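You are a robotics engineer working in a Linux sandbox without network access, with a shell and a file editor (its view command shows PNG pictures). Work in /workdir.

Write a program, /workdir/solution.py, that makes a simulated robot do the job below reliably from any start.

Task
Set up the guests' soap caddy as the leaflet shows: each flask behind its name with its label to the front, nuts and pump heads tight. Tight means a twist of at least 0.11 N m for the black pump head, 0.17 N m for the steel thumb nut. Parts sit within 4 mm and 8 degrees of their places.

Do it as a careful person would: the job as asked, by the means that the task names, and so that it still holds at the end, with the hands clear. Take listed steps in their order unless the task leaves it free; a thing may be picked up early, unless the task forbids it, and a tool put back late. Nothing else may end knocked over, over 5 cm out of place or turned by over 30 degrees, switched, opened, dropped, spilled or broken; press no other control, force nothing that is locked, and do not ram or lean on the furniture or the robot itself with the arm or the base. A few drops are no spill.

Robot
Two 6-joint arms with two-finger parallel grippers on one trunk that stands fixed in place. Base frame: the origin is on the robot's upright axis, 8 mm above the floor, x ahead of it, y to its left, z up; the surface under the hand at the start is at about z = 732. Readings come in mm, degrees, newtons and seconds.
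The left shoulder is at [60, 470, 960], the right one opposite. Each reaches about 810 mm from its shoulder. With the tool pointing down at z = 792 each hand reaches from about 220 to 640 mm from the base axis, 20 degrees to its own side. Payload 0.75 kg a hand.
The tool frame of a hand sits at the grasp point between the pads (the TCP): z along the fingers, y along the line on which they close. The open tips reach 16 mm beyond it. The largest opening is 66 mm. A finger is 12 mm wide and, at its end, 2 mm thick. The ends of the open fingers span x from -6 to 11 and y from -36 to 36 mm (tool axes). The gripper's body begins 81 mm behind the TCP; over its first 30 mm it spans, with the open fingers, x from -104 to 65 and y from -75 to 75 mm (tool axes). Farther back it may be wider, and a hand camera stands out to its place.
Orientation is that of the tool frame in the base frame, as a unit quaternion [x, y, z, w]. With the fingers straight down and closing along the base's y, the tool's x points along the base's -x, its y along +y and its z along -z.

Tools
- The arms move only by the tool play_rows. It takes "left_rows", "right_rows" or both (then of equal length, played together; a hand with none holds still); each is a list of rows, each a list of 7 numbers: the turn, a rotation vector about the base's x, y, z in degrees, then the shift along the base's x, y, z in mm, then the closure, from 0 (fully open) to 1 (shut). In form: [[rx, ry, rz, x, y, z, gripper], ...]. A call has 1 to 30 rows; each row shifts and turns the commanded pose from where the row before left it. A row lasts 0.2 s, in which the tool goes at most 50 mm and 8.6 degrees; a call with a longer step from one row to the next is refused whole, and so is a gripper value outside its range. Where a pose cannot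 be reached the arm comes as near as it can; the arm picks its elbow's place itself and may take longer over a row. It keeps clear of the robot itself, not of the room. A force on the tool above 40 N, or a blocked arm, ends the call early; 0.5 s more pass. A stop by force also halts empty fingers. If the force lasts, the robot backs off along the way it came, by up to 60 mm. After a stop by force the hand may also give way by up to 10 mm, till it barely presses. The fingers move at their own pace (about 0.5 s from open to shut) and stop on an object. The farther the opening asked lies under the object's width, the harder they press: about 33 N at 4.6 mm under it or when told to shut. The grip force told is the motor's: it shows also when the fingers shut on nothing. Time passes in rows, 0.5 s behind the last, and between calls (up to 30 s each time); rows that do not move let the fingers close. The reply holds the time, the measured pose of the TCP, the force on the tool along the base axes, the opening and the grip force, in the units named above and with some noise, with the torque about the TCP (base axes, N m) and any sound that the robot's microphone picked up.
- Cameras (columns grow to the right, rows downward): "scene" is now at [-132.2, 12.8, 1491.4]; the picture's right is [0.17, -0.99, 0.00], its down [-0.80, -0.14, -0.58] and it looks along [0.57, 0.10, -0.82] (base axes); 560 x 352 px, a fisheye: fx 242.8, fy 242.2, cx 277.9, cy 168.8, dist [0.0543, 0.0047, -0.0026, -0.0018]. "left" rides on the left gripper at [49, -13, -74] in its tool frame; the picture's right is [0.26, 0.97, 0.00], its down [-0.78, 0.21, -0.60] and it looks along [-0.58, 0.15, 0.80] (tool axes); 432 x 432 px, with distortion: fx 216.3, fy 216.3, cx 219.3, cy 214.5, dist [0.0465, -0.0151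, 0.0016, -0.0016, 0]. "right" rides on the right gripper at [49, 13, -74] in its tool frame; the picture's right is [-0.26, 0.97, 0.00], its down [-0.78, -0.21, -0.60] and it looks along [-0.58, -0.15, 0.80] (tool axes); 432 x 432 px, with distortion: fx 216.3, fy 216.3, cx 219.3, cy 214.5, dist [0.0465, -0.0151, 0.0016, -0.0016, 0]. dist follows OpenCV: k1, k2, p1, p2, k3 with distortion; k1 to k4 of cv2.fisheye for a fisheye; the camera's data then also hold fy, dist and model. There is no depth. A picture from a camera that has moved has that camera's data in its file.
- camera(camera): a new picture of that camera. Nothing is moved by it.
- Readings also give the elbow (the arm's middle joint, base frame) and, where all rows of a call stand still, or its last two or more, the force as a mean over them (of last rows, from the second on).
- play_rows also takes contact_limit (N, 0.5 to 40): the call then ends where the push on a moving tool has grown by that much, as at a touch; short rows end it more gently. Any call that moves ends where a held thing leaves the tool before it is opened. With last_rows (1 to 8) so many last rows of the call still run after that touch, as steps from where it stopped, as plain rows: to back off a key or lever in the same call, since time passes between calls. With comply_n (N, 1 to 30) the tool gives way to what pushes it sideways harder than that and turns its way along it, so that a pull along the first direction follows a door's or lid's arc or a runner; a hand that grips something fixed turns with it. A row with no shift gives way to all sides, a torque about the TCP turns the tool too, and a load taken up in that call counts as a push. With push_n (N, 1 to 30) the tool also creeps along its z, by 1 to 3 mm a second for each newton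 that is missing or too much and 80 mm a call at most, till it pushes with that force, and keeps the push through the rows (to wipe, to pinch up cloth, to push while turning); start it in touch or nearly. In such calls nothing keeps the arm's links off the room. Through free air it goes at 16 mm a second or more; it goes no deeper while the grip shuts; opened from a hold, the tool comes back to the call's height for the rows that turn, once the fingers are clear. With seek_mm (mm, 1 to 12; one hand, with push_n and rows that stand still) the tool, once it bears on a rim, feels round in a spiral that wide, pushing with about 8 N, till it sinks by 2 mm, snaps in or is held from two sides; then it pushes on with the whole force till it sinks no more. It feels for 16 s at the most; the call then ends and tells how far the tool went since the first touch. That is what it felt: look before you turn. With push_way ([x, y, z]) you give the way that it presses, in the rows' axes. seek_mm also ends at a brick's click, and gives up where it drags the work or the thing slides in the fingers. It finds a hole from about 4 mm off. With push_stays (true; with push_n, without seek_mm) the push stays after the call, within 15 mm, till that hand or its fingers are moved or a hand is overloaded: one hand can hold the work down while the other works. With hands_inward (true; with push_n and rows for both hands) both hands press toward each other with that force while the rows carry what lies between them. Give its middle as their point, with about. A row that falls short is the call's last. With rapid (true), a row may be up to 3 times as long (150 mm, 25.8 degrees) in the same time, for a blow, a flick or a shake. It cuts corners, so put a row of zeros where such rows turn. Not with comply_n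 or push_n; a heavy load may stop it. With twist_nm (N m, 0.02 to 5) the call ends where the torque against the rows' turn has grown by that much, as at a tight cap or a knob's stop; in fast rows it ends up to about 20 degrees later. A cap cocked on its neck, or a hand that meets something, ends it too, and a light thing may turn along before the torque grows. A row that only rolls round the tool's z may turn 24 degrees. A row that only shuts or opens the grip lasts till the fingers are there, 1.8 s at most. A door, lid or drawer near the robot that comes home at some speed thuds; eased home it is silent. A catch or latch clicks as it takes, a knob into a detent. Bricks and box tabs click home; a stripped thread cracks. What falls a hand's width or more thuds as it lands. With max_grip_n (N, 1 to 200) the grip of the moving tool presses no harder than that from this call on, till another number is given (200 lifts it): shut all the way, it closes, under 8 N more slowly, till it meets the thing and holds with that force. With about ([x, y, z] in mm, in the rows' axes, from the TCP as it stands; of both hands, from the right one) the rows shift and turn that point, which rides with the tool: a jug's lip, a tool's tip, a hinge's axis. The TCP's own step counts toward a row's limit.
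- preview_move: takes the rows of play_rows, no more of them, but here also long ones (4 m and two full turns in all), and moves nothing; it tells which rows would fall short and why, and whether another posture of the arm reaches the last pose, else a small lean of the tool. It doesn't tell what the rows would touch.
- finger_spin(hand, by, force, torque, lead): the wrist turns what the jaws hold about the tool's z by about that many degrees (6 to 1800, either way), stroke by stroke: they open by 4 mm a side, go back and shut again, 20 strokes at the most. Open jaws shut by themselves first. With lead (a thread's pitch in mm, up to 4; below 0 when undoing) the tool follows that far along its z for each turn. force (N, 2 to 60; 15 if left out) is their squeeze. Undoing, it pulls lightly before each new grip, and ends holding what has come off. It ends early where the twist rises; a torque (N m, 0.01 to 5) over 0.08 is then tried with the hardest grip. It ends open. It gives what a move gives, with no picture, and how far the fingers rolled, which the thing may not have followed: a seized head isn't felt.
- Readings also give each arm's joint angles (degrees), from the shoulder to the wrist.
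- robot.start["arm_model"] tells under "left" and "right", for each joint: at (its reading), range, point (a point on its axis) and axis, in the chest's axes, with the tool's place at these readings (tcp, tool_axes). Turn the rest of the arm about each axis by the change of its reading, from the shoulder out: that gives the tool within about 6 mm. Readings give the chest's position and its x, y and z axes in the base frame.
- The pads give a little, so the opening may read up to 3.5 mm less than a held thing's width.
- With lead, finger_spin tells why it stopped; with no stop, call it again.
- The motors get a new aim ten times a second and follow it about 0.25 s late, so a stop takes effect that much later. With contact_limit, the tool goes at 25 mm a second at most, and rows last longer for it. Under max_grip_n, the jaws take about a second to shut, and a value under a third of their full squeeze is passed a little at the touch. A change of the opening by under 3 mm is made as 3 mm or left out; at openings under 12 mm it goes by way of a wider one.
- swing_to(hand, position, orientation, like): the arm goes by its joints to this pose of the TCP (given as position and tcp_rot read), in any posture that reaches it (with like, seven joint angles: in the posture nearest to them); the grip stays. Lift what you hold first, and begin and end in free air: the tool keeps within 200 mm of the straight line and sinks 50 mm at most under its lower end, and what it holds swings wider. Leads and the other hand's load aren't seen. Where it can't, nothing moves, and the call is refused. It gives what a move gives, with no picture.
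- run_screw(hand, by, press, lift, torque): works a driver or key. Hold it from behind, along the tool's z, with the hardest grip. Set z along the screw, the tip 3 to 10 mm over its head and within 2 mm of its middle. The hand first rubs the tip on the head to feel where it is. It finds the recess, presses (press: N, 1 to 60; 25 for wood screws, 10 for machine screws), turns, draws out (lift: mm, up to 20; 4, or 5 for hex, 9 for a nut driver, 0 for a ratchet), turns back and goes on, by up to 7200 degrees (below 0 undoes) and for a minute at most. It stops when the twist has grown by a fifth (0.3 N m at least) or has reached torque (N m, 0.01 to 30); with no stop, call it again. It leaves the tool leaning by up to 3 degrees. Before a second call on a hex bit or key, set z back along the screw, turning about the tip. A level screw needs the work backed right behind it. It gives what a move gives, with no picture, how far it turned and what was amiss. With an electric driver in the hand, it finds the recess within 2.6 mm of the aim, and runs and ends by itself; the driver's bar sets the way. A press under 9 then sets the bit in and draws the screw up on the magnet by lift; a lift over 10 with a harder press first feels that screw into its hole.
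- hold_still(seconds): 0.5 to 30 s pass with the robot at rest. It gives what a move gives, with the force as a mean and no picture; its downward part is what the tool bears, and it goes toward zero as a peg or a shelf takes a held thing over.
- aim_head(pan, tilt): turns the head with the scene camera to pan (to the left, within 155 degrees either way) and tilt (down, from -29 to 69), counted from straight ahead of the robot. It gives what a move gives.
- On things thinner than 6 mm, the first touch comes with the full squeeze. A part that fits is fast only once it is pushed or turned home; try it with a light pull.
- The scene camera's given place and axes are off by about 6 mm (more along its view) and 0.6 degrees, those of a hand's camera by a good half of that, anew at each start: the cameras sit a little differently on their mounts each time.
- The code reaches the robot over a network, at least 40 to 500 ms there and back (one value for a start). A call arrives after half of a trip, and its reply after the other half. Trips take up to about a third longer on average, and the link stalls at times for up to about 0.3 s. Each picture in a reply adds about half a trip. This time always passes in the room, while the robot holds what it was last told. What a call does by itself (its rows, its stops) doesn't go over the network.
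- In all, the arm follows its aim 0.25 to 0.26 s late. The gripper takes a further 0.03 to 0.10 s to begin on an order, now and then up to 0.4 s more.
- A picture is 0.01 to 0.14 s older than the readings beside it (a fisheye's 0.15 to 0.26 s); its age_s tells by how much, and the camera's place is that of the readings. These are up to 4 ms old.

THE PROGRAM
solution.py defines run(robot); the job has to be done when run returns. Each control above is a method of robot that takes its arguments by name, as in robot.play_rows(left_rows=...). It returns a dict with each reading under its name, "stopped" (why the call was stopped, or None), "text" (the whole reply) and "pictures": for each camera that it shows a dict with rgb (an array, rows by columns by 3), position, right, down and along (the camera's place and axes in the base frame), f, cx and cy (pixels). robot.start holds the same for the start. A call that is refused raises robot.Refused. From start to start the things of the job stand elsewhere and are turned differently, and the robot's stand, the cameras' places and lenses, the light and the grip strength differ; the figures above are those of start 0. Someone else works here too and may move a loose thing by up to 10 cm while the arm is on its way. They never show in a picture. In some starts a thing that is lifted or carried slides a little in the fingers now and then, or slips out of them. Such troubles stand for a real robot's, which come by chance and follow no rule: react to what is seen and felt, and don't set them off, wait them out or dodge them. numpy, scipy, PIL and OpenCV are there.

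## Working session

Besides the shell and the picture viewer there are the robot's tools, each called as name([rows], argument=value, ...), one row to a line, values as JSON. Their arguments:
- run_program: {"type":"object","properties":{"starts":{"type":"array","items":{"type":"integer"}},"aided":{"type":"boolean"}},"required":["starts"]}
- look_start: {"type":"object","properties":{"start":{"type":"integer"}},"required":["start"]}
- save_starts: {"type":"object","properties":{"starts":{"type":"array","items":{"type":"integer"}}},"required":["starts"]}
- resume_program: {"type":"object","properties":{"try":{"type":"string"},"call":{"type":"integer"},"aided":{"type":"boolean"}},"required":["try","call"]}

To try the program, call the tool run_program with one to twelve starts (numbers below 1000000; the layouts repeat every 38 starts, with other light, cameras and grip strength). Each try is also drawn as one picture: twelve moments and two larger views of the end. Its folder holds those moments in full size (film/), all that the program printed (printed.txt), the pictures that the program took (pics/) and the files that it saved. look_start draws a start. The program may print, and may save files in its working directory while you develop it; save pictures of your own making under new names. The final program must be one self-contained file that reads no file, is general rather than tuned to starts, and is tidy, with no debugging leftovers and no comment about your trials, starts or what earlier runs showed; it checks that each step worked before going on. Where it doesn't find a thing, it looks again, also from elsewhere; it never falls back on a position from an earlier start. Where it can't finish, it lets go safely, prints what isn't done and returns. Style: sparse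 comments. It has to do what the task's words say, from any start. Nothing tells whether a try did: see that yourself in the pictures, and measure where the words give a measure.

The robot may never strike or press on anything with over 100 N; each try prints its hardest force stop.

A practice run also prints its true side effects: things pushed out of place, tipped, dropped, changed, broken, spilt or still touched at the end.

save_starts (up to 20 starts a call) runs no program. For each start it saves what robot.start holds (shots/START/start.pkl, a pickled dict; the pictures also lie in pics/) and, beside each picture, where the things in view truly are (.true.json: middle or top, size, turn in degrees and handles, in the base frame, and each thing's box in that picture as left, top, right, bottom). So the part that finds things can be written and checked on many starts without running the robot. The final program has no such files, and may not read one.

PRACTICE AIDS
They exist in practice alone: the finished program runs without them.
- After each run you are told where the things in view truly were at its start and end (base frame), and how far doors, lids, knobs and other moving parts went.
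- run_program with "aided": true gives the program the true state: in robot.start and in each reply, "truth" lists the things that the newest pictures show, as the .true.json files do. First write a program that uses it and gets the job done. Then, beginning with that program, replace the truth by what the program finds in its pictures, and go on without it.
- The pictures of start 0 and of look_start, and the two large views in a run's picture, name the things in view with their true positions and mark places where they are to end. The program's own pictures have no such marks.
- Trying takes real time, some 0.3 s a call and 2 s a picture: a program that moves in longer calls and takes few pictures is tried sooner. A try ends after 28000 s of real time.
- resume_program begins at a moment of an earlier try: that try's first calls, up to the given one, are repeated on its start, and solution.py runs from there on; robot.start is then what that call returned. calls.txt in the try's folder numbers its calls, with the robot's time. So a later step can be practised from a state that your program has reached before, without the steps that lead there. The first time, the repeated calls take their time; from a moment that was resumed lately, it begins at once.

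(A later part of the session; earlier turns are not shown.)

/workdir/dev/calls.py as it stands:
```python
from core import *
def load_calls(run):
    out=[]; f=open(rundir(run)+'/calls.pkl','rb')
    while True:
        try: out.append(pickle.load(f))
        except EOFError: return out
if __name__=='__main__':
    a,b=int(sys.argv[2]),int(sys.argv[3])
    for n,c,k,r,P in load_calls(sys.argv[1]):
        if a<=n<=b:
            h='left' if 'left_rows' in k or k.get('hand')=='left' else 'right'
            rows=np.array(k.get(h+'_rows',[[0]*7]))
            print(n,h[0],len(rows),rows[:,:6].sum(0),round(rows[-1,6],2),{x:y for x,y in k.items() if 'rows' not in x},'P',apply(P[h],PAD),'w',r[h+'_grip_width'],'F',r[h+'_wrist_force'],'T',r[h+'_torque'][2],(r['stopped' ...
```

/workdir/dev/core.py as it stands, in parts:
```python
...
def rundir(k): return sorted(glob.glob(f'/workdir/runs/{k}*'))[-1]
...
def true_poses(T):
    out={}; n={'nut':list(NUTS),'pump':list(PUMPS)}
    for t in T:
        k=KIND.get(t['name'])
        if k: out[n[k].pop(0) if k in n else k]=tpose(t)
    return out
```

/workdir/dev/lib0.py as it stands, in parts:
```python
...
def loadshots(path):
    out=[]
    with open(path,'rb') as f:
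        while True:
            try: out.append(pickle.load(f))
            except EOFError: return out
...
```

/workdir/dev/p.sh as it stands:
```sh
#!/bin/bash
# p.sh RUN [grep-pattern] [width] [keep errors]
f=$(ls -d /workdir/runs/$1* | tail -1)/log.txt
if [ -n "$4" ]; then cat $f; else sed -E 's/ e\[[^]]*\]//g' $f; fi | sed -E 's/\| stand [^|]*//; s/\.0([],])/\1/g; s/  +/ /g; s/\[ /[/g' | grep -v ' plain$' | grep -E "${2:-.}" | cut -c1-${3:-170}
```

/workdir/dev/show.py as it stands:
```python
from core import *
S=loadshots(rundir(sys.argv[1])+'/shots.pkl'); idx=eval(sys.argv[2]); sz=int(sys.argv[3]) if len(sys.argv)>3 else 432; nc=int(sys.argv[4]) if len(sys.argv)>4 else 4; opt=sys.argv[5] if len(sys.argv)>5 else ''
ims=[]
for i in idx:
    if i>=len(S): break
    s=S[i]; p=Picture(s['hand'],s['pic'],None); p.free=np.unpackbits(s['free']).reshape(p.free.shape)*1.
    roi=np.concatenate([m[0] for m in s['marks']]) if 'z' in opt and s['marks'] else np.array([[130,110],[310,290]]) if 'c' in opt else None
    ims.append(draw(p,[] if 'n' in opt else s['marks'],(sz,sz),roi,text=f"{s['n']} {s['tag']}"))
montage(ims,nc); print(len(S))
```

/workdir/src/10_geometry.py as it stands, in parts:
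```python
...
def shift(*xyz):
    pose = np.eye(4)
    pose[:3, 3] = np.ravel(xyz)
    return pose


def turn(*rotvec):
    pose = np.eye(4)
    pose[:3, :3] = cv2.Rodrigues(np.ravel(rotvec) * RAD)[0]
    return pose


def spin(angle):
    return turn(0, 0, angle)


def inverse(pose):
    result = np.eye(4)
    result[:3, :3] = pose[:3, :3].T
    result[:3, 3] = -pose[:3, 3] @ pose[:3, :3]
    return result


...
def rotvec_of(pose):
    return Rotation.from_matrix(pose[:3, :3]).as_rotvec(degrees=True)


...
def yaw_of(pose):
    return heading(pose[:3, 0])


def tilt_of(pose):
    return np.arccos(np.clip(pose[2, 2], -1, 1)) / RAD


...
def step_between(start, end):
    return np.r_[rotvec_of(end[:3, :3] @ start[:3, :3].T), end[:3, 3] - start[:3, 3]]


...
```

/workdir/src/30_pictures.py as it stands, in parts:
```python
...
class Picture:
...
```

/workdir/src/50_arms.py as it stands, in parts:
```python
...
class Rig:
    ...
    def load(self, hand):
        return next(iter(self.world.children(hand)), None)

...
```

```bash
cd /workdir; dev/p.sh 052_start386 'lowered .* nut|down .*nut|Setback|^==.*(nut|pump)' 130 | sed -n '4,75p' | awk 'NR<16 || /Setback|==|down/'; dev/p.sh 052_start389 '(lowered|down) (.* nut|orange)|Setback' 130;  dev/p.sh 052_start380 '(lowered|down) (.* nut|orange)|Setback' 130 | tail -n +5 | head -24
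```

```text
== [567] second nut left lean 38 w23 to caddy cost 1.1 [-112. 25.2 143. ] 90 True
 [595] lowered second nut [-0.2 0.2 0.2 -0.5 1. 1. ] [-0.4, 1, 1.9] 22.6
 [598] down second nut [-0.6 0.3 0.4 -0. 1. -0.7] [0, 4.6, 10.9] 22.6
== [717] first nut right lean 0 w23 to caddy cost 0.0 [112. 25.2 143. ] 0 True
 [758] lowered first nut [0.1 0.2 0.2 -2. 0.7 6.2] [0, 1.2, 3.5] 22.6
 [773] lowered first nut [3.5 2.1 0.6 -1.2 1.1 6.4] [-6.2, -4.5, 5.6] 22.6
 [785] lowered first nut [-3.1 -2. -0.5 0.3 -0.9 6.5] [-4.4, -4.4, 2.9] 22.6
 [797] lowered first nut [0.8 0.7 -0. 0.7 2. 4.8] [-10.1, -7.2, 6.2] 22.6
 [810] lowered first nut [-2.7 -1.8 0.3 -1. 1.1 2.8] [-4.4, -7.1, 14] 22.2
 [823] lowered first nut [-1.9 -0.9 -0.3 0.9 -0.8 5.5] [-5.1, -1.9, 4] 22.2
 [836] lowered first nut [0.4 0.2 -0. -0.8 2.7 6.3] [-6.4, -3.6, 4.9] 22.2
 [844] lowered first nut [-1.6 -1. 0.3 -1.5 -2. 5.8] [-3.1, -1.8, 3.2] 22.2
 [856] lowered first nut [-0.4 0.1 -0.4 2.4 1.3 6.8] [-1.9, -2.6, 9.5] 22.2
 [870] lowered first nut [-0.1 -0.2 0.1 -2.9 0.8 5.6] [-14.1, -10.1, 6.6] 22.2
 [873] down first nut [0. 0. 0.3 -2.8 4.5 12.6] [0.2, 0.1, -3.9] 22.2
Setback at the right thumb nut: the first nut does not go into its place
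== [904] first nut right lean 0 w23 to caddy cost 0.0 [112. 25.2 143. ] 120 True
 [948] down first nut [-0.1 -0.4 6.5 -11.9 2.1 -5. ] [7.5, 7.2, 7.8] 22.2
Setback at the right thumb nut: the first nut does not go into its place
== [979] first nut right lean 0 w23 to caddy cost 0.0 [112. 25.2 143. ] 0 True
 [1106] down first nut [0.2 0.2 -0.3 0. 5.5 13.7] [1.2, 1.6, -4.1] 22.2
Setback at the right thumb nut: the first nut does not go into its place
== [1137] first nut right lean 0 w23 to caddy cost 0.0 [112. 25.2 143. ] 0 True
 [1270] down first nut [-1. 0.7 -0. -0.1 1.8 13.7] [-1.5, -2.1, -4.2] 22.6
Setback at the right thumb nut: the first nut does not go into its place
== [1301] first nut right lean 0 w23 to caddy cost 0.0 [112. 25.2 143. ] 0 True
 [1442] down first nut [-7.7 6.4 -0.6 -4. 2.9 19.6] [0.5, 0.7, -3.4] 22.2
Setback at the right thumb nut: the first nut does not go into its place
== [1473] first nut right lean 0 w23 to caddy cost 0.0 [112. 25.2 143. ] 30 True
 [1524] down first nut [-0.9 -0.1 -0.7 0.8 1.4 -1.9] [4.2, 5, 7.3] 22.2
== [1645] second pump right lean 38 w21 to teal flask cost 2.8 [0. 0. 134.] 2 True
Setback at the pump head on the teal flask: the second pump does not go into its place
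== [1829] second pump right lean 38 w21 to teal flask cost 2.1 [0. 0. 134.] 2 True
Setback at the pump head on the teal flask: the second pump is not in the hand as it was
== [1983] second pump right lean 52 w31.5 to pink flask cost 1.7 [0. 0. 134.] 2 True
Setback at the pump head on the pink flask: the second pump is not in the hand as it was
Setback at the pump head on the orange flask: no clear way for the right hand
 [195] lowered orange flask [-0.2 0.6 0.1 -2.7 -1.3 32.3] [2.1, -2.5, 6.4] 22.8
 [211] lowered orange flask [0.7 -1.4 0.6 -2.1 0.1 34.7] [-1.4, 4.5, 6.1] 22.8
 [224] lowered orange flask [0.4 -0.1 -0.4 -0.6 -1.8 30.1] [-7.7, 9, 6.1] 22.8
 [238] lowered orange flask [1.2 -2.5 0.1 3. 1.6 28.9] [-4.3, 8.9, 0.9] 22.8
 [244] down orange flask [-3.8 -0.6 3.8 3.5 -6.1 -0.6] [4.5, -3.1, 6.6] 22.8
Setback at the orange flask: the orange flask does not go into its place
 [295] lowered orange flask [0.3 -0.6 0.1 2.2 0.4 26.3] [-4.2, 7.7, -0.5] 22.6
 [301] down orange flask [0.2 -1.5 -0. 3.2 0.5 -1.1] [1.8, -0.7, 3] 22.6
Setback at the right thumb nut: the grip missed the first nut
 [420] lowered first nut [0.3 0.3 -0.3 1.2 -0.1 0.2] [6.3, 9.4, 7.6] 22.3
 [423] down first nut [1.4 1.1 0.2 1.1 0.2 0.4] [9.9, 16.8, 5.1] 22.3
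 [582] lowered second nut [1.1 1.1 -0.3 -1.9 -2.2 1. ] [-1.4, -7, 9.4] 22.3
 [585] down second nut [8.9 -10.3 1.2 -0.2 -1.9 0.9] [4.4, 2.7, 8.2] 22.3
Setback at the left thumb nut: the second nut does not go into its place
 [633] lowered second nut [-1.9 -1.7 0.2 -0.2 -1.2 -0.1] [2.7, -0.8, 0.8] 22.3
 [636] down second nut [-0.3 -0.5 -0.3 0.3 -0.2 0.2] [0, -4.1, 0.5] 22.3
 [522] lowered orange flask [-0. -0.1 0.1 3.1 -1.4 -0.7] [-8.8, 6.8, 6.5] 22.3
Setback at the orange flask: the grip missed the orange flask
 [600] lowered orange flask [0.6 -0. 0.1 -0.8 -0.6 29.8] [-6.7, 4.5, 3.6] 23.0
 [613] lowered orange flask [1.7 -0.6 0.9 0.5 1.4 23.7] [-10.5, 8.4, -2.2] 23.0
 [619] down orange flask [-3.5 -1.2 3. 3.1 -5.5 0.5] [3.2, -0.6, 4.5] 23.0
Setback at the orange flask: the orange flask does not go into its place
 [670] lowered orange flask [0.8 -0.2 -0. 0.8 2.1 25.1] [-10.8, 8.5, -0.7] 23.0
 [677] down orange flask [0.2 -0.1 0.3 0.6 -0.2 -0.4] [2.1, -0.9, 3.2] 22.7
 [754] lowered first nut [0.5 -0.4 -0. 1.1 1. 0.4] [-8.7, -9.2, 16.2] 22.3
 [790] lowered first nut [0.3 -0.1 0.1 0.7 -0.2 0.4] [-2.3, 3.3, 0.2] 22.7
 [793] down first nut [-4.1 -3. -0.4 1. -1. -0.3] [10.6, -10.4, 0.7] 22.7
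 [975] lowered second nut [0.1 -0.1 -0.2 1.4 0.5 -0.7] [-0.1, 0.3, 3.5] 23.0
 [978] down second nut [-7.5 -2.8 0.2 0.8 0.3 -1.6] [3.8, 6.3, 5.2] 23.0
Setback at the left thumb nut: the second nut does not go into its place
 [1031] lowered second nut [0.3 0.2 -0. 0.5 -0.6 2.6] [-5.9, -4.6, 8.8] 23.0
 [1043] lowered second nut [1.5 2.3 0.5 -0.2 2.7 0.2] [-3.1, -0.6, 3.6] 23.0
 [1046] down second nut [1.3 1.1 0.1 -0.6 3.1 -0.1] [3.6, 7.1, 4.1] 22.7
```

```bash
cd /workdir; dev/p.sh 052_start389 '\[(2(2[4-9]|3.|4[0-4])|58[0-5]|57[0-9])\]' 250 e; cd dev; python3 calls.py 052_start389 232 242;  python3 calls.py 052_start389 578 583; cd ..; dev/p.sh 052_start386 '\[7([2-6].)\]' 260 e
```

```text
 [224] lowered orange flask [0.4 -0.1 -0.4 -0.6 -1.8 30.1] [-7.7, 9, 6.1] 22.8
#67 [226] left caddy 0.29/600/1.4 e[-0.7 1. -1.7 -5.4] | teal f 0.14/45/0.4 | pink f 0.73/78/2.1 | orange 0.77/411/4.8 e[1.9 2.5 0.4 -7.5]
#68 [227] right caddy 0.45/1220/0.8 e[-0.7 1. -1.7 -5.5] | teal f 0.66/190/1.0 | pink f 0.56/286/0.5 | orange 0.64/320/2.0 e[2.2 2.7 0.4 -7.8]
 [238] lowered orange flask [1.2 -2.5 0.1 3. 1.6 28.9] [-4.3, 8.9, 0.9] 22.8
#69 [243] left caddy 0.43/875/1.5 e[-0.7 0.9 -1.8 -5.4] | teal f 0.58/38/1.7 | pink f 0.66/195/2.4 | orange 0.67/376/5.1 e[-0.1 4.3 -2.5 -7.4]
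#70 [244] right caddy 0.41/1170/1.0 e[-0.7 0.8 -1.8 -5.4] | teal f 0.68/190/1.1 | pink f 0.56/286/0.5 | orange 0.74/200/2.6 e[4. 10.1 1.9 -7. ]
 [244] down orange flask [-3.8 -0.6 3.8 3.5 -6.1 -0.6] [4.5, -3.1, 6.6] 22.8
#156 [571] right plate 0.72/266/2.2 | teal f 0.12/168/0.4 | caddy 0.62/170/2.0 e[-1. 4. -0.4 -3. ] | second 0.65/142/1.7 e[98.3 0.8 3.2 0. ]
#157 [572] left plate 0.72/509/0.7 | teal f 0.57/142/0.7 | pink f 0.57/160/1.8 | caddy 0.72/100/0.3 e[-1.1 4. -0.4 -3. ] | second 0.12/88/1.2 e[98.3 0.7 3.2 -0. ]
 [582] lowered second nut [1.1 1.1 -0.3 -1.9 -2.2 1. ] [-1.4, -7, 9.4] 22.3
#158 [584] right plate 0.76/242/1.1 | teal f 0.14/220/1.4 | caddy 0.70/110/0.6 e[-1. 4. -0.5 -3. ] | second 0.65/140/2.3 e[92.3 1.8 1.6 -4.3]
#159 [585] left plate 0.73/503/0.6 | teal f 0.58/146/0.9 | pink f 0.57/164/1.4 | caddy 0.73/80/0.4 e[-1.1 4. -0.5 -3. ] | second 0.39/74/2.2 e[92.7 1.5 2.3 -3.1]
 [585] down second nut [8.9 -10.3 1.2 -0.2 -1.9 0.9] [4.4, 2.7, 8.2] 22.3
232 l 3 [-0.3 -0.2 -0.2  1.2 -1.5 -2.3] 1.0 {} P [375.4 -53.1 916.3] w 22.8 F [2.0, -3.6, 2.4] T -0.03 
233 l 3 [-0.2  0.1  0.3  0.  -0.5  0.2] 1.0 {} P [375.6 -53.2 915.7] w 22.8 F [-5.5, 9.0, -1.6] T -0.01 
234 l 3 [-0.2  0.   0.1 -0.1 -0.5  0.1] 1.0 {} P [375.6 -53.6 916. ] w 22.8 F [-3.4, 6.1, -0.1] T 0.01 
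235 l 3 [ 0.5 -0.5 -0.1  0.3 -0.2 -3.4] 1.0 {} P [376.4 -52.4 913.1] w 22.8 F [-3.2, 6.7, -0.3] T 0.0 
236 l 3 [-0.3  0.3 -0.  -1.2 -1.9 -2.6] 1.0 {} P [376.9 -54.3 911.1] w 22.8 F [0.2, 0.8, 0.9] T 0.01 
237 l 3 [ 0.5  0.4 -0.1 -1.5  0.8 -3.1] 1.0 {} P [376.9 -54.3 910. ] w 22.8 F [-0.2, 3.5, 0.3] T -0.01 
238 l 3 [-0.2 -0.  -0.  -0.  -1.4 -2.3] 1.0 {} P [376.8 -53.8 907.2] w 22.8 F [-4.3, 8.9, 0.9] T 0.0 
239 l 5 [-3.9 -2.1 -0.6 -4.8  5.1 10.8] 1.0 {} P [373.8 -49.6 899.4] w 22.8 F [8.2, -10.1, 1.5] T 0.11 
240 l 5 [  1.6   1.1  -0.5  -0.1   2.4 -29.1] 1.0 {} P [374.1 -48.  890.4] w 22.8 F [4.4, -3.6, 5.5] T 0.21 
241 l 5 [  0.8  -0.1  -0.8  -2.9  -1.5 -13.4] 1.0 {} P [373.7 -49.1 880.9] w 22.8 F [3.2, -2.4, 5.5] T 0.17 
242 l 3 [-0.3  0.5  0.5 -1.6 -0.3 -4.3] 1.0 {} P [373.3 -49.9 877.9] w 22.8 F [4.5, -3.1, 6.6] T -0.02 
578 r 3 [ 0.1 -0.   0.1  0.8  1.3 -3.4] 1.0 {} P [ 383.5 -223.7  895.7] w 22.6 F [-2.6, -3.2, 2.5] T -0.03 
579 r 3 [-0.   0.2 -0.2  1.  -0.6 -2.7] 1.0 {} P [ 383.9 -223.3  895.6] w 22.6 F [-4.9, -2.8, 7.7] T -0.08 
580 r 3 [-0.1  0.3  0.   0.1 -0.1 -2.7] 1.0 {} P [ 384.3 -223.   895.6] w 22.6 F [-4.3, -2.2, 9.8] T -0.07 
581 r 3 [-0.2  0.3 -0.1 -0.3 -0.4 -2.7] 1.0 {} P [ 385.5 -225.2  892.2] w 22.3 F [-1.8, -3.9, 9.0] T -0.06 
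582 r 3 [-0.   0.2  0.5 -1.9  3.1 -2.7] 1.0 {} P [ 386.2 -225.2  890.8] w 22.3 F [-1.4, -7.0, 9.4] T -0.05 
583 r 4 [ 2.3 -2.3  0.3 -1.1  2.2  8.5] 1.0 {} P [ 385.8 -222.4  890.5] w 22.3 F [4.4, 2.7, 8.2] T 0.01 
#183 [721] right stand 0.70/291/2.9 | first 0.59/214/1.9 e[130.9 0.7 -1.7 -1.1]
#184 [724] right stand 0.70/268/1.7 | first 0.58/219/1.3 e[130.6 0.6 -1.9 -1.1]
#185 [727] right stand 0.68/195/2.0 | first 0.59/264/2.1 e[130.9 0.3 -1.9 -1.2]
#186 [738] right stand 0.82/91/1.1 | first 0.77/159/4.5 e[131.1 -0.3 -2.5 -2. ]
#187 [742] right plate 0.75/393/2.8 | orange 0.69/342/5.2 | caddy 0.24/340/1.9 e[0.1 2.8 -1.6 -1.6] | first 0.76/154/2.5 e[124.2 3.1 -1.5 -0.8]
#188 [743] left plate 0.78/433/1.3 | pink f 0.65/128/3.2 | orange 0.62/192/1.5 | caddy 0.67/70/1.2 e[0.1 2.7 -1.5 -1.6] | first 0.43/80/2.0 e[124.2 3.2 -1.7 -1.6]
#189 [747] right plate 0.74/416/1.4 | orange 0.71/363/2.0 | caddy 0.28/315/1.6 e[0. 2.8 -1.5 -1.6] | first 0.77/152/1.9 e[124.1 4. -1.7 -0.6]
#190 [748] left plate 0.79/432/1.1 | pink f 0.68/130/2.5 | orange 0.62/192/1.3 | caddy 0.72/60/1.0 e[0. 2.9 -1.4 -1.7] | first 0.54/74/2.0 e[124.1 4.2 -1.9 -1.3]
#191 [751] right plate 0.72/414/1.4 | orange 0.70/375/1.0 | caddy 0.25/330/1.7 e[0. 3. -1.5 -1.6] | first 0.73/152/1.2 e[124. 3.5 -2.4 -0.5]
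#192 [752] left plate 0.78/428/1.0 | pink f 0.67/130/2.1 | orange 0.60/190/1.2 | caddy 0.72/70/0.7 e[-0. 3. -1.5 -1.7] | first 0.54/74/1.4 e[124. 3.7 -2.5 -0.9]
 [758] lowered first nut [0.1 0.2 0.2 -2. 0.7 6.2] [0, 1.2, 3.5] 22.6
#193 [760] right plate 0.75/410/1.9 | orange 0.71/346/1.2 | caddy 0.29/300/1.5 e[-0. 3. -1.5 -1.7] | first 0.76/150/1.7 e[123.6 3.1 -1.7 -0.7]
#194 [761] left plate 0.79/428/0.6 | pink f 0.69/132/2.0 | orange 0.62/190/1.1 | caddy 0.80/55/0.6 e[-0.4 1.5 2.4 -1.7] | first 0.68/82/1.7 e[122.6 4.6 -2.6 -2.1]
```

```bash
cd /workdir/dev; python3 show.py 052_start386 "[185,186,191,192,194,196]" 420 3 z; python3 calls.py 052_start386 728 737;  python3 calls.py 052_start386 753 759; python3 - <<'EOF'
from core import *
S=loadshots(rundir('052_start386')+'/shots.pkl')
for i in (186,191,192,194,196,198,200):
    print(i,[(t['name'][-6:],t['centre'],t['size'],t['yaw']) for t in S[i]['truth'] if ('nut' in t['name'] and t['centre'][1]<-100) or 'bottle' in t['name']])
EOF
```

```text
484
728 r 4 [ -0.3   0.1   0.3  -3.6  -2.6 -16.8] 0.44 {} P [ 344.8 -322.7  761.9] w 37.0 F [2.1, 1.5, 3.5] T -0.03 
729 r 4 [ 0.1 -0.4 -0.1  4.1  2.8 -3.2] 0.44 {} P [ 343.1 -324.   757.9] w 37.0 F [-6.3, -4.0, 9.0] T 0.06 
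730 r 3 [ 0.5 -0.3  0.   2.   2.4 -0.5] 0.44 {} P [ 343.5 -323.9  757.7] w 37.4 F [-11.3, -9.7, 15.0] T 0.2 
731 r 3 [ 0.  0.  0.  0.  0. 30.] 0.44 {} P [ 341.7 -324.4  775.7] w 37.0 F [-0.8, -1.6, -5.7] T 0.03 
732 r 4 [ -0.   -0.8  -0.1   0.5  -0.2 -19.9] 0.44 {} P [ 350.9 -318.6  767.9] w 37.0 F [1.9, -0.1, 2.4] T -0.03 
733 r 3 [ -0.6   1.5  -0.3  -4.9  -3.9 -11. ] 0.44 {} P [ 347.1 -320.   758. ] w 37.0 F [0.5, 0.7, 8.3] T 0.03 
734 r 3 [-0.3  0.9  0.1 -2.5 -2.  -0.1] 0.44 {} P [ 346.4 -320.6  757.8] w 36.6 F [2.0, 2.0, 5.0] T -0.08 
735 r 3 [-0.2  0.3  0.5 -0.9 -1.  -0. ] 0.44 {} P [ 345.7 -321.3  757.8] w 36.6 F [2.3, 3.8, 4.4] T -0.11 
736 r 3 [0. 0. 0. 0. 0. 0.] 1.0 {} P [ 343.8 -321.8  757.8] w 22.6 F [0.3, 5.0, 7.5] T 0.0 
737 r 9 [ 1.3 -2.2  0.1  8.5  5.  41.5] 1.0 {} P [ 342.9 -324.8  784.9] w 22.6 F [-1.6, -1.2, -5.9] T 0.0 
753 r 3 [ 0.5  0.3 -0.  -3.   4.3 -0.1] 1.0 {} P [ 495.5 -154.   907.6] w 22.6 F [3.7, 1.1, 1.9] T 0.03 
754 r 3 [-0.3  0.4 -0.1  0.9 -3.8 -0.1] 1.0 {} P [ 495.  -155.8  906.3] w 22.6 F [-0.3, 1.0, 0.5] T 0.05 
755 r 3 [ 0.  -0.7  0.2  2.5 -0.   0.1] 1.0 {} P [ 495.5 -156.3  906.4] w 22.6 F [-6.7, -4.8, -0.5] T -0.04 
756 r 3 [-0.1 -0.1  0.4 -0.5  2.  -2.9] 1.0 {} P [ 495.8 -156.2  904.7] w 22.6 F [-4.4, -3.4, -0.3] T -0.01 
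757 r 3 [ 0.4  0.3 -0.6  1.2 -0.6 -2.7] 1.0 {} P [ 495.9 -156.   903.5] w 22.6 F [-2.4, -0.9, 5.8] T 0.08 
758 r 3 [-0.4 -0.2  0.2 -0.2  1.1 -2.7] 1.0 {} P [ 497.  -153.8  903.2] w 22.6 F [0.0, 1.2, 3.5] T 0.03 
759 r 5 [ 1.7 -2.4 -0.4  2.  -2.9 42. ] 1.0 {} P [ 496.8 -157.7  916.1] w 22.6 F [-0.7, -0.5, -4.1] T 0.01 
186 [(' caddy', [460.0, -42.0, 822.0], [252.0, 110.0, 146.0], -87.0), ('mb nut', [343.0, -323.0, 784.0], [24.0, 24.0, 16.0], -129.0)]
191 [(' caddy', [460.0, -42.0, 822.0], [252.0, 110.0, 146.0], -87.0), ('mb nut', [492.0, -154.0, 907.0], [24.0, 24.0, 16.0], 149.0)]
192 [(' caddy', [460.0, -42.0, 822.0], [252.0, 110.0, 146.0], -87.0), ('mb nut', [492.0, -154.0, 907.0], [24.0, 24.0, 16.0], 149.0)]
194 [(' caddy', [460.0, -42.0, 822.0], [252.0, 110.0, 146.0], -87.0), ('mb nut', [493.0, -156.0, 915.0], [24.0, 24.0, 16.0], 149.0)]
196 [(' caddy', [460.0, -42.0, 822.0], [252.0, 110.0, 146.0], -87.0), ('mb nut', [490.0, -151.0, 911.0], [24.0, 24.0, 16.0], 150.0)]
198 [(' caddy', [460.0, -42.0, 822.0], [252.0, 110.0, 146.0], -87.0), ('mb nut', [487.0, -151.0, 917.0], [24.0, 24.0, 16.0], 149.0)]
200 [(' caddy', [460.0, -42.0, 822.0], [252.0, 110.0, 146.0], -87.0), ('mb nut', [494.0, -155.0, 912.0], [24.0, 24.0, 16.0], 150.0)]
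```

View /workdir/pics/m.png

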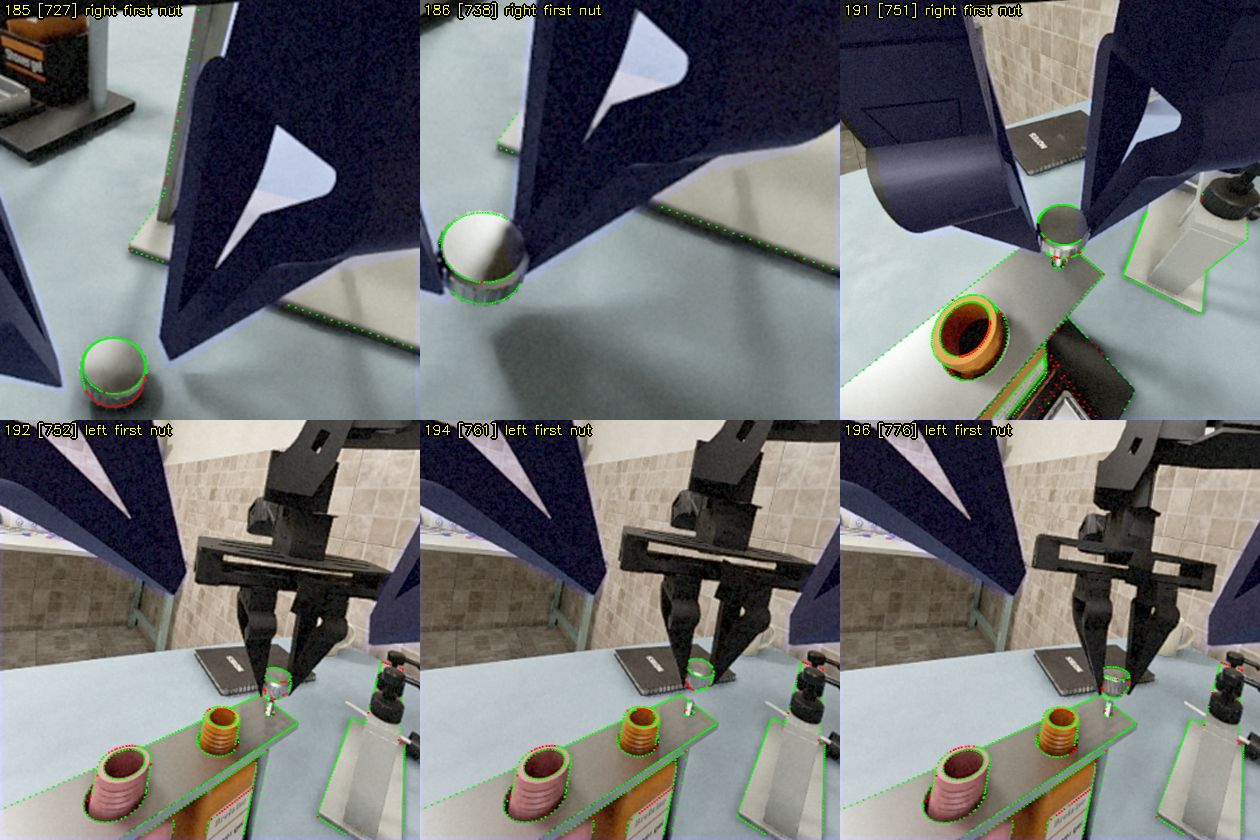

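```bash
cd /workdir; f=$(ls -d runs/052_start386)/log.txt; awk '/\[752\]/,/\[798\]|\[799\]/' $f | grep -v '^#' | sed -E 's/ +/ /g' | tr '\n' ';' | sed 's/step//g'; echo; cd dev; python3 calls.py 052_start386 762 785; cd ..; dev/p.sh 052_start386 '^#(19[4-9]|20[0-9]) ' 260 e | sed -E 's/.*(caddy)/\1/'
```

```text
  [ -0.1 0.8 -1.8 -10.6];  [ 0.2 1.3 -0.1 -9.4];  [ 0.3 0.8 0.4 -9.5];  [-0.2 0.6 0.5 -7.7];  [-0.1 0.5 0.2 -6.6];  [-0.2 -0.6 -2.1 -6.2]; [758] lowered first nut [ 0.1 0.2 0.2 -2. 0.7 6.2] [0.0, 1.2, 3.5] 22.6;  [ 0.8 -2.3 -3.2 -21.5];  [ 0.3 1.4 0.5 -17.7];  [ 0.2 0.2 0.1 -16.8];  [ 0.2 -0.9 -0.7 -14.3];  [-0.2 1.4 0.8 -9.6];  [-0.2 0. 0.9 -9.3];  [ 0.3 0.2 0.6 -7.7];  [ 0.2 -0.5 -0.4 -6.5];  [ 0.3 -1.2 -1. -6.5];  [ 0.2 -0.7 -0.6 -6.4];  [-0. -0.6 -0.6 -6.4];  [-0.2 -0.3 -0.4 -6.4]; [773] lowered first nut [ 3.5 2.1 0.6 -1.2 1.1 6.4] [-6.2, -4.5, 5.6] 22.6;  [ -0.2 0.2 -2.9 -14.2];  [ 0.1 0.1 -1.4 -12. ];  [ 0. 0.7 0.2 -8.2];  [ 0.1 -1.8 -0.4 -7. ];  [-0.2 -0.5 0.2 -6.8];  [-0.2 -1. -0.1 -6.4];  [-0.1 -1. -0.2 -6.4];  [ 0.5 -0.7 -0. -6.6];  [ 0.1 -0.6 0.1 -6.5]; [785] lowered first nut [-3.1 -2. -0.5 0.3 -0.9 6.5] [-4.4, -4.4, 2.9] 22.6;  [ -0.3 2.9 -2.8 -20.1];  [ 0. 2.1 -0.4 -15.2];  [ 0. 1.4 0.8 -12.7];  [ 0. -2.1 -0.6 -11.7];  [-0. -0.1 0.2 -8.6];  [-0. 0.3 -0. -5. ];  [-0. 0.3 -0. -5. ];  [ 0. -0.3 -0.4 -5. ];  [ 0. -0.5 -0.5 -4.8]; [797] lowered first nut [ 0.8 0.7 -0. 0.7 2. 4.8] [-10.1, -7.2, 6.2] 22.6;
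762 r 5 [  7.8   6.8   0.9  -1.1   6.9 -19.4] 1.0 {} P [ 496.7 -148.8  918.9] w 22.6 F [3.2, 2.8, 2.9] T 0.03 
763 r 3 [ 0.6  2.3  0.7 -2.6 -3.6 -5.1] 1.0 {} P [ 493.3 -152.5  915. ] w 22.6 F [-5.4, -3.2, -0.6] T -0.02 
764 r 3 [ 0.4 -0.3  0.2  2.2  1.  -2.7] 1.0 {} P [ 494.5 -152.1  914.1] w 22.6 F [-3.4, -1.6, 1.1] T 0.03 
765 r 3 [ 0.   0.2  0.1  0.2  0.1 -2.8] 1.0 {} P [ 495.6 -151.4  911.6] w 22.6 F [-1.5, -0.5, 0.5] T 0.02 
766 r 3 [-0.4  0.7  0.2 -1.7 -1.1 -2.8] 1.0 {} P [ 493.5 -152.8  906.9] w 22.6 F [-8.0, -5.4, -1.7] T -0.02 
767 r 3 [-0.  -0.8 -0.3  1.3  2.3 -0.2] 1.0 {} P [ 494.7 -152.9  906.6] w 22.6 F [-5.6, -5.3, -1.0] T 0.03 
768 r 3 [-0.  -0.1 -0.2 -0.   0.8 -0. ] 1.0 {} P [ 494.6 -152.5  905. ] w 22.6 F [-10.2, -7.9, -1.8] T 0.02 
769 r 3 [ 0.3  0.4  0.1  0.8 -0.5 -4. ] 1.0 {} P [ 495.3 -151.6  903.8] w 22.6 F [-5.0, -4.0, 2.1] T 0.01 
770 r 3 [-0.3  0.6  0.2 -1.4 -1.  -2.8] 1.0 {} P [ 496.  -151.1  903.8] w 22.6 F [-2.2, -1.0, 1.9] T -0.02 
771 r 3 [-0.5  0.   0.4 -1.7  0.1 -0.3] 1.0 {} P [ 495.4 -151.4  903.7] w 22.6 F [-5.4, -3.5, 1.0] T -0.06 
772 r 3 [-0.2  0.4  0.1 -0.5 -0.5 -3.3] 1.0 {} P [ 495.3 -151.4  903.7] w 22.6 F [-1.4, -2.4, 4.3] T -0.02 
773 r 3 [-0.2  0.4 -0.2 -0.4 -0.4 -2.8] 1.0 {} P [ 495.1 -151.6  903.7] w 22.6 F [-6.2, -4.5, 5.6] T -0.02 
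774 r 5 [-1.5  2.2  0.2  2.7  1.4 19.5] 1.0 {} P [ 494.2 -152.6  911.5] w 22.6 F [-11.8, -8.8, -3.6] T 0.0 
777 r 3 [-1.8 -0.4 -1.3 -1.7  0.2 -2.6] 1.0 {} P [ 494.5 -152.1  910.8] w 22.6 F [-2.6, -1.8, 0.5] T 0.05 
778 r 3 [-0.6  0.3 -0.4  1.4 -3.9 -2.7] 1.0 {} P [ 494.6 -153.5  908.6] w 22.6 F [-5.4, -3.7, -0.4] T -0.01 
779 r 3 [-0.3  0.2  0.3  0.1 -1.1 -2.7] 1.0 {} P [ 494.  -155.2  904.8] w 22.6 F [-11.2, -7.0, -2.2] T -0.01 
780 r 3 [ 0.1 -0.3  0.   1.6  0.9 -2.7] 1.0 {} P [ 496.5 -154.5  903.6] w 22.6 F [-3.0, -2.4, 1.0] T -0.02 
781 r 3 [ 0.   0.9  0.1 -2.9 -0.3  0.4] 1.0 {} P [ 495.2 -155.1  903.4] w 22.6 F [-8.1, -5.9, -0.8] T -0.01 
782 r 3 [ 0.  -0.  -0.1 -0.4  2.5 -2.7] 1.0 {} P [ 495.7 -154.8  903. ] w 22.6 F [-5.7, -4.7, 0.3] T 0.05 
783 r 3 [-0.2  0.5 -0.1 -1.8 -0.8  0.2] 1.0 {} P [ 495.7 -154.7  903. ] w 22.6 F [4.1, 2.1, 3.9] T 0.01 
784 r 3 [ 0.   0.3 -0.2  0.1 -1.3  0.1] 1.0 {} P [ 495.5 -154.9  903.2] w 22.6 F [-2.2, -2.3, 1.1] T -0.03 
785 r 3 [-0.6 -0.1  0.6 -1.3  1.  -2.8] 1.0 {} P [ 495.4 -155.   903.1] w 22.6 F [-4.4, -4.4, 2.9] T -0.09 
caddy 0.80/55/0.6 e[-0.4 1.5 2.4 -1.7] | first 0.68/82/1.7 e[122.6 4.6 -2.6 -2.1]
caddy 0.42/490/1.9 e[0.1 2.5 -0.2 -1.7] | first 0.76/184/2.8 e[124.4 3.5 -0.5 -1.1]
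caddy 0.74/65/1.0 e[-0. 3. -0.7 -1.7] | first 0.61/75/1.4 e[124.3 3.7 -1.2 -1.7]
caddy 0.39/490/0.5 e[-0. 3. -0.7 -1.7] | first 0.74/183/1.3 e[123.6 4.3 -0.7 -0.2]
caddy 0.80/60/0.1 e[0.1 3.2 -0.6 -1.7] | first 0.66/78/0.6 e[123.4 4.2 -0.9 -2.1]
caddy 0.43/450/0.5 e[0.1 3. -0.7 -1.7] | first 0.77/182/3.3 e[123.7 3.6 -1.8 -0.8]
caddy 0.74/60/0.6 e[0. 3.1 -0.8 -1.7] | first 0.67/75/2.0 e[123.9 3.7 -2.1 -1.6]
caddy 0.31/530/0.7 e[0.1 3.2 -0.8 -1.7] | first 0.67/184/3.2 e[121.1 3.7 -1.4 -1.7]
caddy 0.77/65/1.3 e[0.1 3.3 -0.7 -1.7] | first 0.67/75/0.6 e[121.1 3.8 -1.4 -1.8]
caddy 0.29/440/1.2 e[0. 3.3 -0.8 -1.7] | first 0.74/171/2.7 e[120.6 4. -1.9 -1. ]
caddy 0.67/75/1.2 e[0.1 3.3 -0.8 -1.7] | first 0.59/74/1.9 e[120.5 4.2 -2. -1.6]
caddy 0.26/410/1.5 e[0.1 3.3 -0.8 -1.7] | first 0.68/164/1.8 e[119.9 3.5 -1.9 -1.2]
caddy 0.62/55/1.0 e[0.1 3.3 -0.8 -1.7] | first 0.55/75/0.9 e[119.9 3.7 -1.9 -1.5]
caddy 0.27/440/1.1 e[0.1 3.4 -0.8 -1.7] | first 0.70/162/1.2 e[120.7 3.5 -2.1 -0.3]
caddy 0.68/60/1.0 e[0.1 3.4 -0.8 -1.7] | first 0.54/75/2.0 e[120.7 3.7 -2.2 -1. ]
caddy 0.26/415/1.4 e[0.1 3.4 -0.8 -1.7] | first 0.71/160/1.3 e[120.5 3.2 -1.9 -0.3]
```

```bash
cd /workdir/dev; python3 - <<'EOF'
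from core import *
S=loadshots(rundir('052_start386')+'/shots.pkl')
for i in (12,60,120,150,170,186,191,192,193,194,195,196,198):
    P=S[i]['poses']; T=true_poses(S[i]['truth'])
    print(i,'caddy',rotvec_of(spin(-yaw_of(P['caddy']))@P['caddy'])[:2],P['caddy'][:3,3],'table',P['table'][2,3].round(1),'plate',step_between(shift(0,ROW,131)@spin(180),inverse(P['caddy'])@P['plate']),'nut',P['first nut'][:3,3],round(tilt_of(P['first nut']),1), T['caddy'][:3,3] if 'caddy' in T else None)
EOF
```

```text
12 caddy [-0. -0.] [462.8 -42.7 744.4] table 744.4 plate [   0.    -0.   -31.1  -28.3 -215.1 -117.1] nut [ 346.3 -319.2  744.4] 0.0 [459. -42. 749.]
60 caddy [ 0. -0.] [462.9 -44.  746.2] table 746.1 plate [   0.    -0.   -31.2  -28.4 -214.8 -117.2] nut [ 346.2 -320.3  746.1] 0.0 [459. -42. 749.]
120 caddy [-0. -0.] [462.7 -43.9 747.1] table 746.8 plate [   0.    -0.   -31.5  -29.1 -214.  -117.4] nut [ 346.9 -319.8  746.7] 0.0 [459. -42. 749.]
150 caddy [-0. -0.] [462.6 -43.8 747.4] table 747.0 plate [ -0.2   1.4 180.    1.3  -1.7  19.4] nut [ 346.8 -320.1  747. ] 0.0 [459. -42. 749.]
170 caddy [ 0. -0.] [461.3 -43.1 747.4] table 747.0 plate [  -0.1    0.5 -179.9   -0.8    0.5   -0.7] nut [ 346.9 -320.2  747. ] 0.0 [459. -42. 749.]
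186 caddy [ 0. -0.] [461.8 -42.9 747.2] table 746.9 plate [  -0.1    0.4 -179.9   -1.     0.5   -0.7] nut [ 342.7 -325.5  774. ] 4.6 [460. -42. 749.]
191 caddy [ 0. -0.] [463.  -43.5 747.4] table 747.0 plate [  -0.1    0.1 -180.    -0.5    0.3   -0.8] nut [ 495.5 -156.4  898.5] 0.3 [460. -42. 749.]
192 caddy [ 0. -0.] [463.  -43.5 747.3] table 747.0 plate [  0.1  -0.  180.   -0.5   0.3  -0.8] nut [ 495.7 -156.5  898.1] 0.5 [460. -42. 749.]
193 caddy [ 0. -0.] [463.  -43.5 747.3] table 747.0 plate [  0.1  -0.  180.   -0.5   0.3  -0.8] nut [ 496.1 -157.7  906.3] 0.8 [460. -42. 749.]
194 caddy [ 0. -0.] [461.5 -39.6 747.3] table 747.0 plate [  0.1   0.  180.   -0.5   0.3  -0.8] nut [ 497.6 -158.6  904.9] 12.9 [460. -42. 749.]
195 caddy [ 0. -0.] [462.5 -42.2 747.3] table 747.0 plate [  -0.1   -0.1 -180.    -0.5    0.4   -0.8] nut [ 493.5 -151.5  901.9] 2.8 [460. -42. 749.]
196 caddy [ 0. -0.] [463.  -42.7 747.3] table 746.9 plate [  -0.1   -0.1 -180.    -0.5    0.3   -0.8] nut [ 493.7 -152.2  901.3] 3.1 [460. -42. 749.]
198 caddy [ 0. -0.] [463.2 -42.6 747.3] table 746.9 plate [  -0.1   -0.1 -180.    -0.4    0.4   -0.8] nut [ 491.2 -151.9  906.9] 2.7 [460. -42. 749.]
```

```bash
cd /workdir/dev; python3 - <<'EOF'
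from core import *
for st in (386,380,389):
  S=loadshots(rundir(f'052_start{st}')+'/shots.pkl')
  D={'left':[],'right':[]}
  for s in S:
    h=s['hand']
    if h=='scene': continue
    p=Picture(h,s['pic'],None); r=s['reply']
    R=shift(r[h+'_position'])@turn(Rotation.from_quat(r[h+'_tcp_rot']).as_rotvec(degrees=True))
    d=step_between(R,p.given_pose@inverse(CAMERA_MOUNT[h])); D[h].append(np.r_[d,R[:3,:3].T@d[3:]])
    if st==386 and 190<s['n']<200: print(s['n'],h,d)
  for h,d in D.items(): d=np.array(d); print(st,h,'mean',d.mean(0),'sd',d.std(0),'max',np.abs(d).max(0))
EOF
```

```text
191 right [-0.2  0.1 -0.1  2.3 -2.5 -3.7]
192 left [-0.   0.2 -0.1 -0.1 -0.2 -0. ]
193 right [-0.2  0.1 -0.1  1.8 -2.7 -3.7]
194 left [-0.   0.2 -0.1 -0.1 -0.2 -0. ]
195 right [-0.1  0.1 -0.   0.9 -1.9 -4.2]
196 left [-0.   0.2 -0.1 -0.  -0.2 -0. ]
197 right [-0.1  0.1 -0.1  1.5 -2.  -4.3]
198 left [-0.   0.2 -0.1 -0.1 -0.2 -0. ]
199 right [-0.1  0.2  0.   1.2 -1.9 -4.1]
386 left mean [-0.1  0.1 -0.1 -0.1 -0.1 -0.1  0.1 -0.1  0.1] sd [0.1 0.  0.  0.2 0.2 0.2 0.2 0.2 0.2] max [0.2 0.3 0.2 0.7 0.8 0.7 1.2 0.6 0.6]
386 right mean [-0.1  0.1 -0.1  2.5 -0.2 -2.7 -2.6 -0.9  3.8] sd [0.1 0.1 0.1 1.7 2.  1.3 0.2 0.2 0.1] max [0.2 0.2 0.2 4.8 4.7 4.8 3.2 1.4 4.3]
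380 left mean [-0.   0.1  0.   0.   0.  -0.1  0.   0.1  0.1] sd [0.  0.1 0.1 0.2 0.2 0.2 0.2 0.2 0.1] max [0.1 0.2 0.2 0.4 0.5 0.7 0.5 0.5 0.5]
380 right mean [-0.   0.   0.  -0.1 -0.1  0.   0.1 -0.  -0.1] sd [0.1 0.1 0.1 0.2 0.2 0.2 0.2 0.2 0.2] max [0.2 0.2 0.2 0.6 0.5 0.5 0.5 0.8 0.5]
389 left mean [-0.   0.1  0.   0.   0.  -0.1  0.1  0.1  0.1] sd [0.  0.  0.  0.2 0.1 0.1 0.1 0.2 0.1] max [0.1 0.1 0.2 0.4 0.4 0.4 0.4 0.5 0.4]
389 right mean [-0.   0.   0.1 -0.1 -0.   0.   0.  -0.  -0.1] sd [0.1 0.1 0.  0.2 0.2 0.2 0.2 0.2 0.2] max [0.2 0.2 0.2 0.5 0.5 0.6 0.4 0.5 0.6]
```

```bash
cd /workdir/dev; python3 - <<'EOF'
from core import *
n=0
for f in sorted(glob.glob('/workdir/shots/*/start.pkl'),key=lambda f:int(f.split('/')[3]))[:60]:
    r=pickle.load(open(f,'rb')); n+=1
    for h in HANDS:
        p=Picture(h,r['pictures'][h],None)
        R=shift(r[h+'_position'])@turn(Rotation.from_quat(r[h+'_tcp_rot']).as_rotvec(degrees=True))
        d=step_between(CAMERA_MOUNT[h],inverse(R)@p.given_pose)
        if np.abs(d).max()>0.8: print(f.split('/')[3],h,d,p.focal,p.rgb.shape)
print(n)
EOF
cd ..; dev/p.sh 052_start384 'plate|Setback' 170 e | grep -v choose | sed -E 's/caddy [^|]*\|//' | head -24; cd dev; python3 calls.py 052_start384 268 277
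```

```text
15 right [ 0.2 -0.1  0.  -2.3 -0.4  3.1] [216.3 216.3] (432, 432, 3)
47 right [0.1 0.1 0.  1.6 0.3 1.3] [216.3 216.3] (432, 432, 3)
60
== [260] plate left lean -10 w42 to caddy cost 0.1 [0. 25.2 131. ] 180 True
#73 [265] left  plate 0.82/858/2.3 e[-179.3 -0.4 2.2 -1.2]
#74 [267] left  plate 0.82/871/0.7 e[-179.3 -0.4 2.1 -1.3]
#75 [269] left  plate 0.81/940/2.2 e[-179.3 0.9 2.7 -1.2]
#76 [275] left  plate 0.78/954/0.7 e[-179.1 1.4 2.8 -1.4]
Setback at the lock plate: stopped in row 16 (left hand): the held thing left the tool; the commanded pose is now the measured one
== [304] plate left lean 10 w42 to caddy cost 0.9 [0. 25.2 131. ] 180 True
#88 [307] left  plate 0.48/805/2.7 e[-179.7 -1.6 4.1 4.4]
#89 [310] left  plate 0.47/813/1.2 e[-179.8 -1.2 4. 4.4]
#90 [313] left  plate 0.47/925/0.5 e[-179.8 -1.6 4.2 4.4]
Setback at the lock plate: the grip missed the plate
== [352] plate left lean 20 w42 to caddy cost 0.3 [0. 25.2 131. ] 180 True
#102 [355] left  plate 0.33/775/3.6 e[-179.9 -0.3 3.1 12.4]
Setback at the lock plate: the plate is not where it was
== [383] plate left lean -20 w42 to caddy cost 0.3 [0. 25.2 131. ] 180 True
#114 [386] left  plate 0.45/932/1.6 e[-179.9 -0.4 2.7 12.2]
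#115 [388] left  plate 0.43/936/0.3 e[-179.9 -0.4 2.6 12.2]
#116 [390] left  plate 0.40/999/2.0 e[-179.9 -0.1 3.2 12.2]
Setback at the lock plate: the grip missed the plate
== [420] plate left lean 20 w42 to caddy cost 0.2 [0. 25.2 131. ] 180 True
#128 [423] left  plate 0.32/781/2.9 e[179.9 -2. 3.1 12.2]
Setback at the lock plate: the plate is not where it was
== [451] plate left lean 20 w42 to caddy cost 0.3 [0. 25.2 131. ] 180 True
#140 [454] left  plate 0.33/777/3.2 e[-179.9 -1.4 3.4 12.2]
268 l 4 [ -0.5   0.2   0.    0.8  -8.9 -23.3] 0.2 {} P [250.   26.7 788.6] w 53.5 F [-3.0, 6.2, 2.3] T -0.02 
270 l 3 [  0.1  -0.1   0.    1.1  -3.9 -21.2] 0.2 {} P [251.1  25.5 766.5] w 53.5 F [-3.4, 5.7, 1.4] T -0.07 
271 l 3 [-0.4 -0.3 -0.2  0.6 -1.5  0.3] 0.2 {} P [251.1  22.8 766.1] w 53.5 F [-2.6, 5.0, 2.0] T -0.05 
272 l 3 [ 0.5  0.   0.2  1.6  2.6 -0.4] 0.2 {} P [251.8  23.5 766.1] w 53.5 F [-4.0, 4.8, 1.1] T 0.03 
273 l 3 [0. 0. 0. 0. 0. 0.] 1.0 {} P [252.6  23.8 765.9] w 41.5 F [-1.1, 1.5, 1.3] T 0.02 
274 l 9 [-2.4 -1.1 -0.1  3.2 -6.6 48.9] 1.0 {} P [254.2  21.1 794.8] w 41.5 F [-0.2, -1.2, -5.3] T 0.03 
276 l 26 [  2.7   3.1  28.3 178.6   5.7 103.9] 1.0 {} P [362.5 -12.1 941.6] w 0.0 F [4.5, -4.7, 2.5] T -0.02 stopped in row 16 (left hand): the held thing left
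277 l 3 [-0.7 -0.5 -0.   0.3 -0.4  7.7] 1.0 {} P [361.8 -10.6 941.2] w 0.0 F [1.2, -2.0, -0.1] T -0.01 
```

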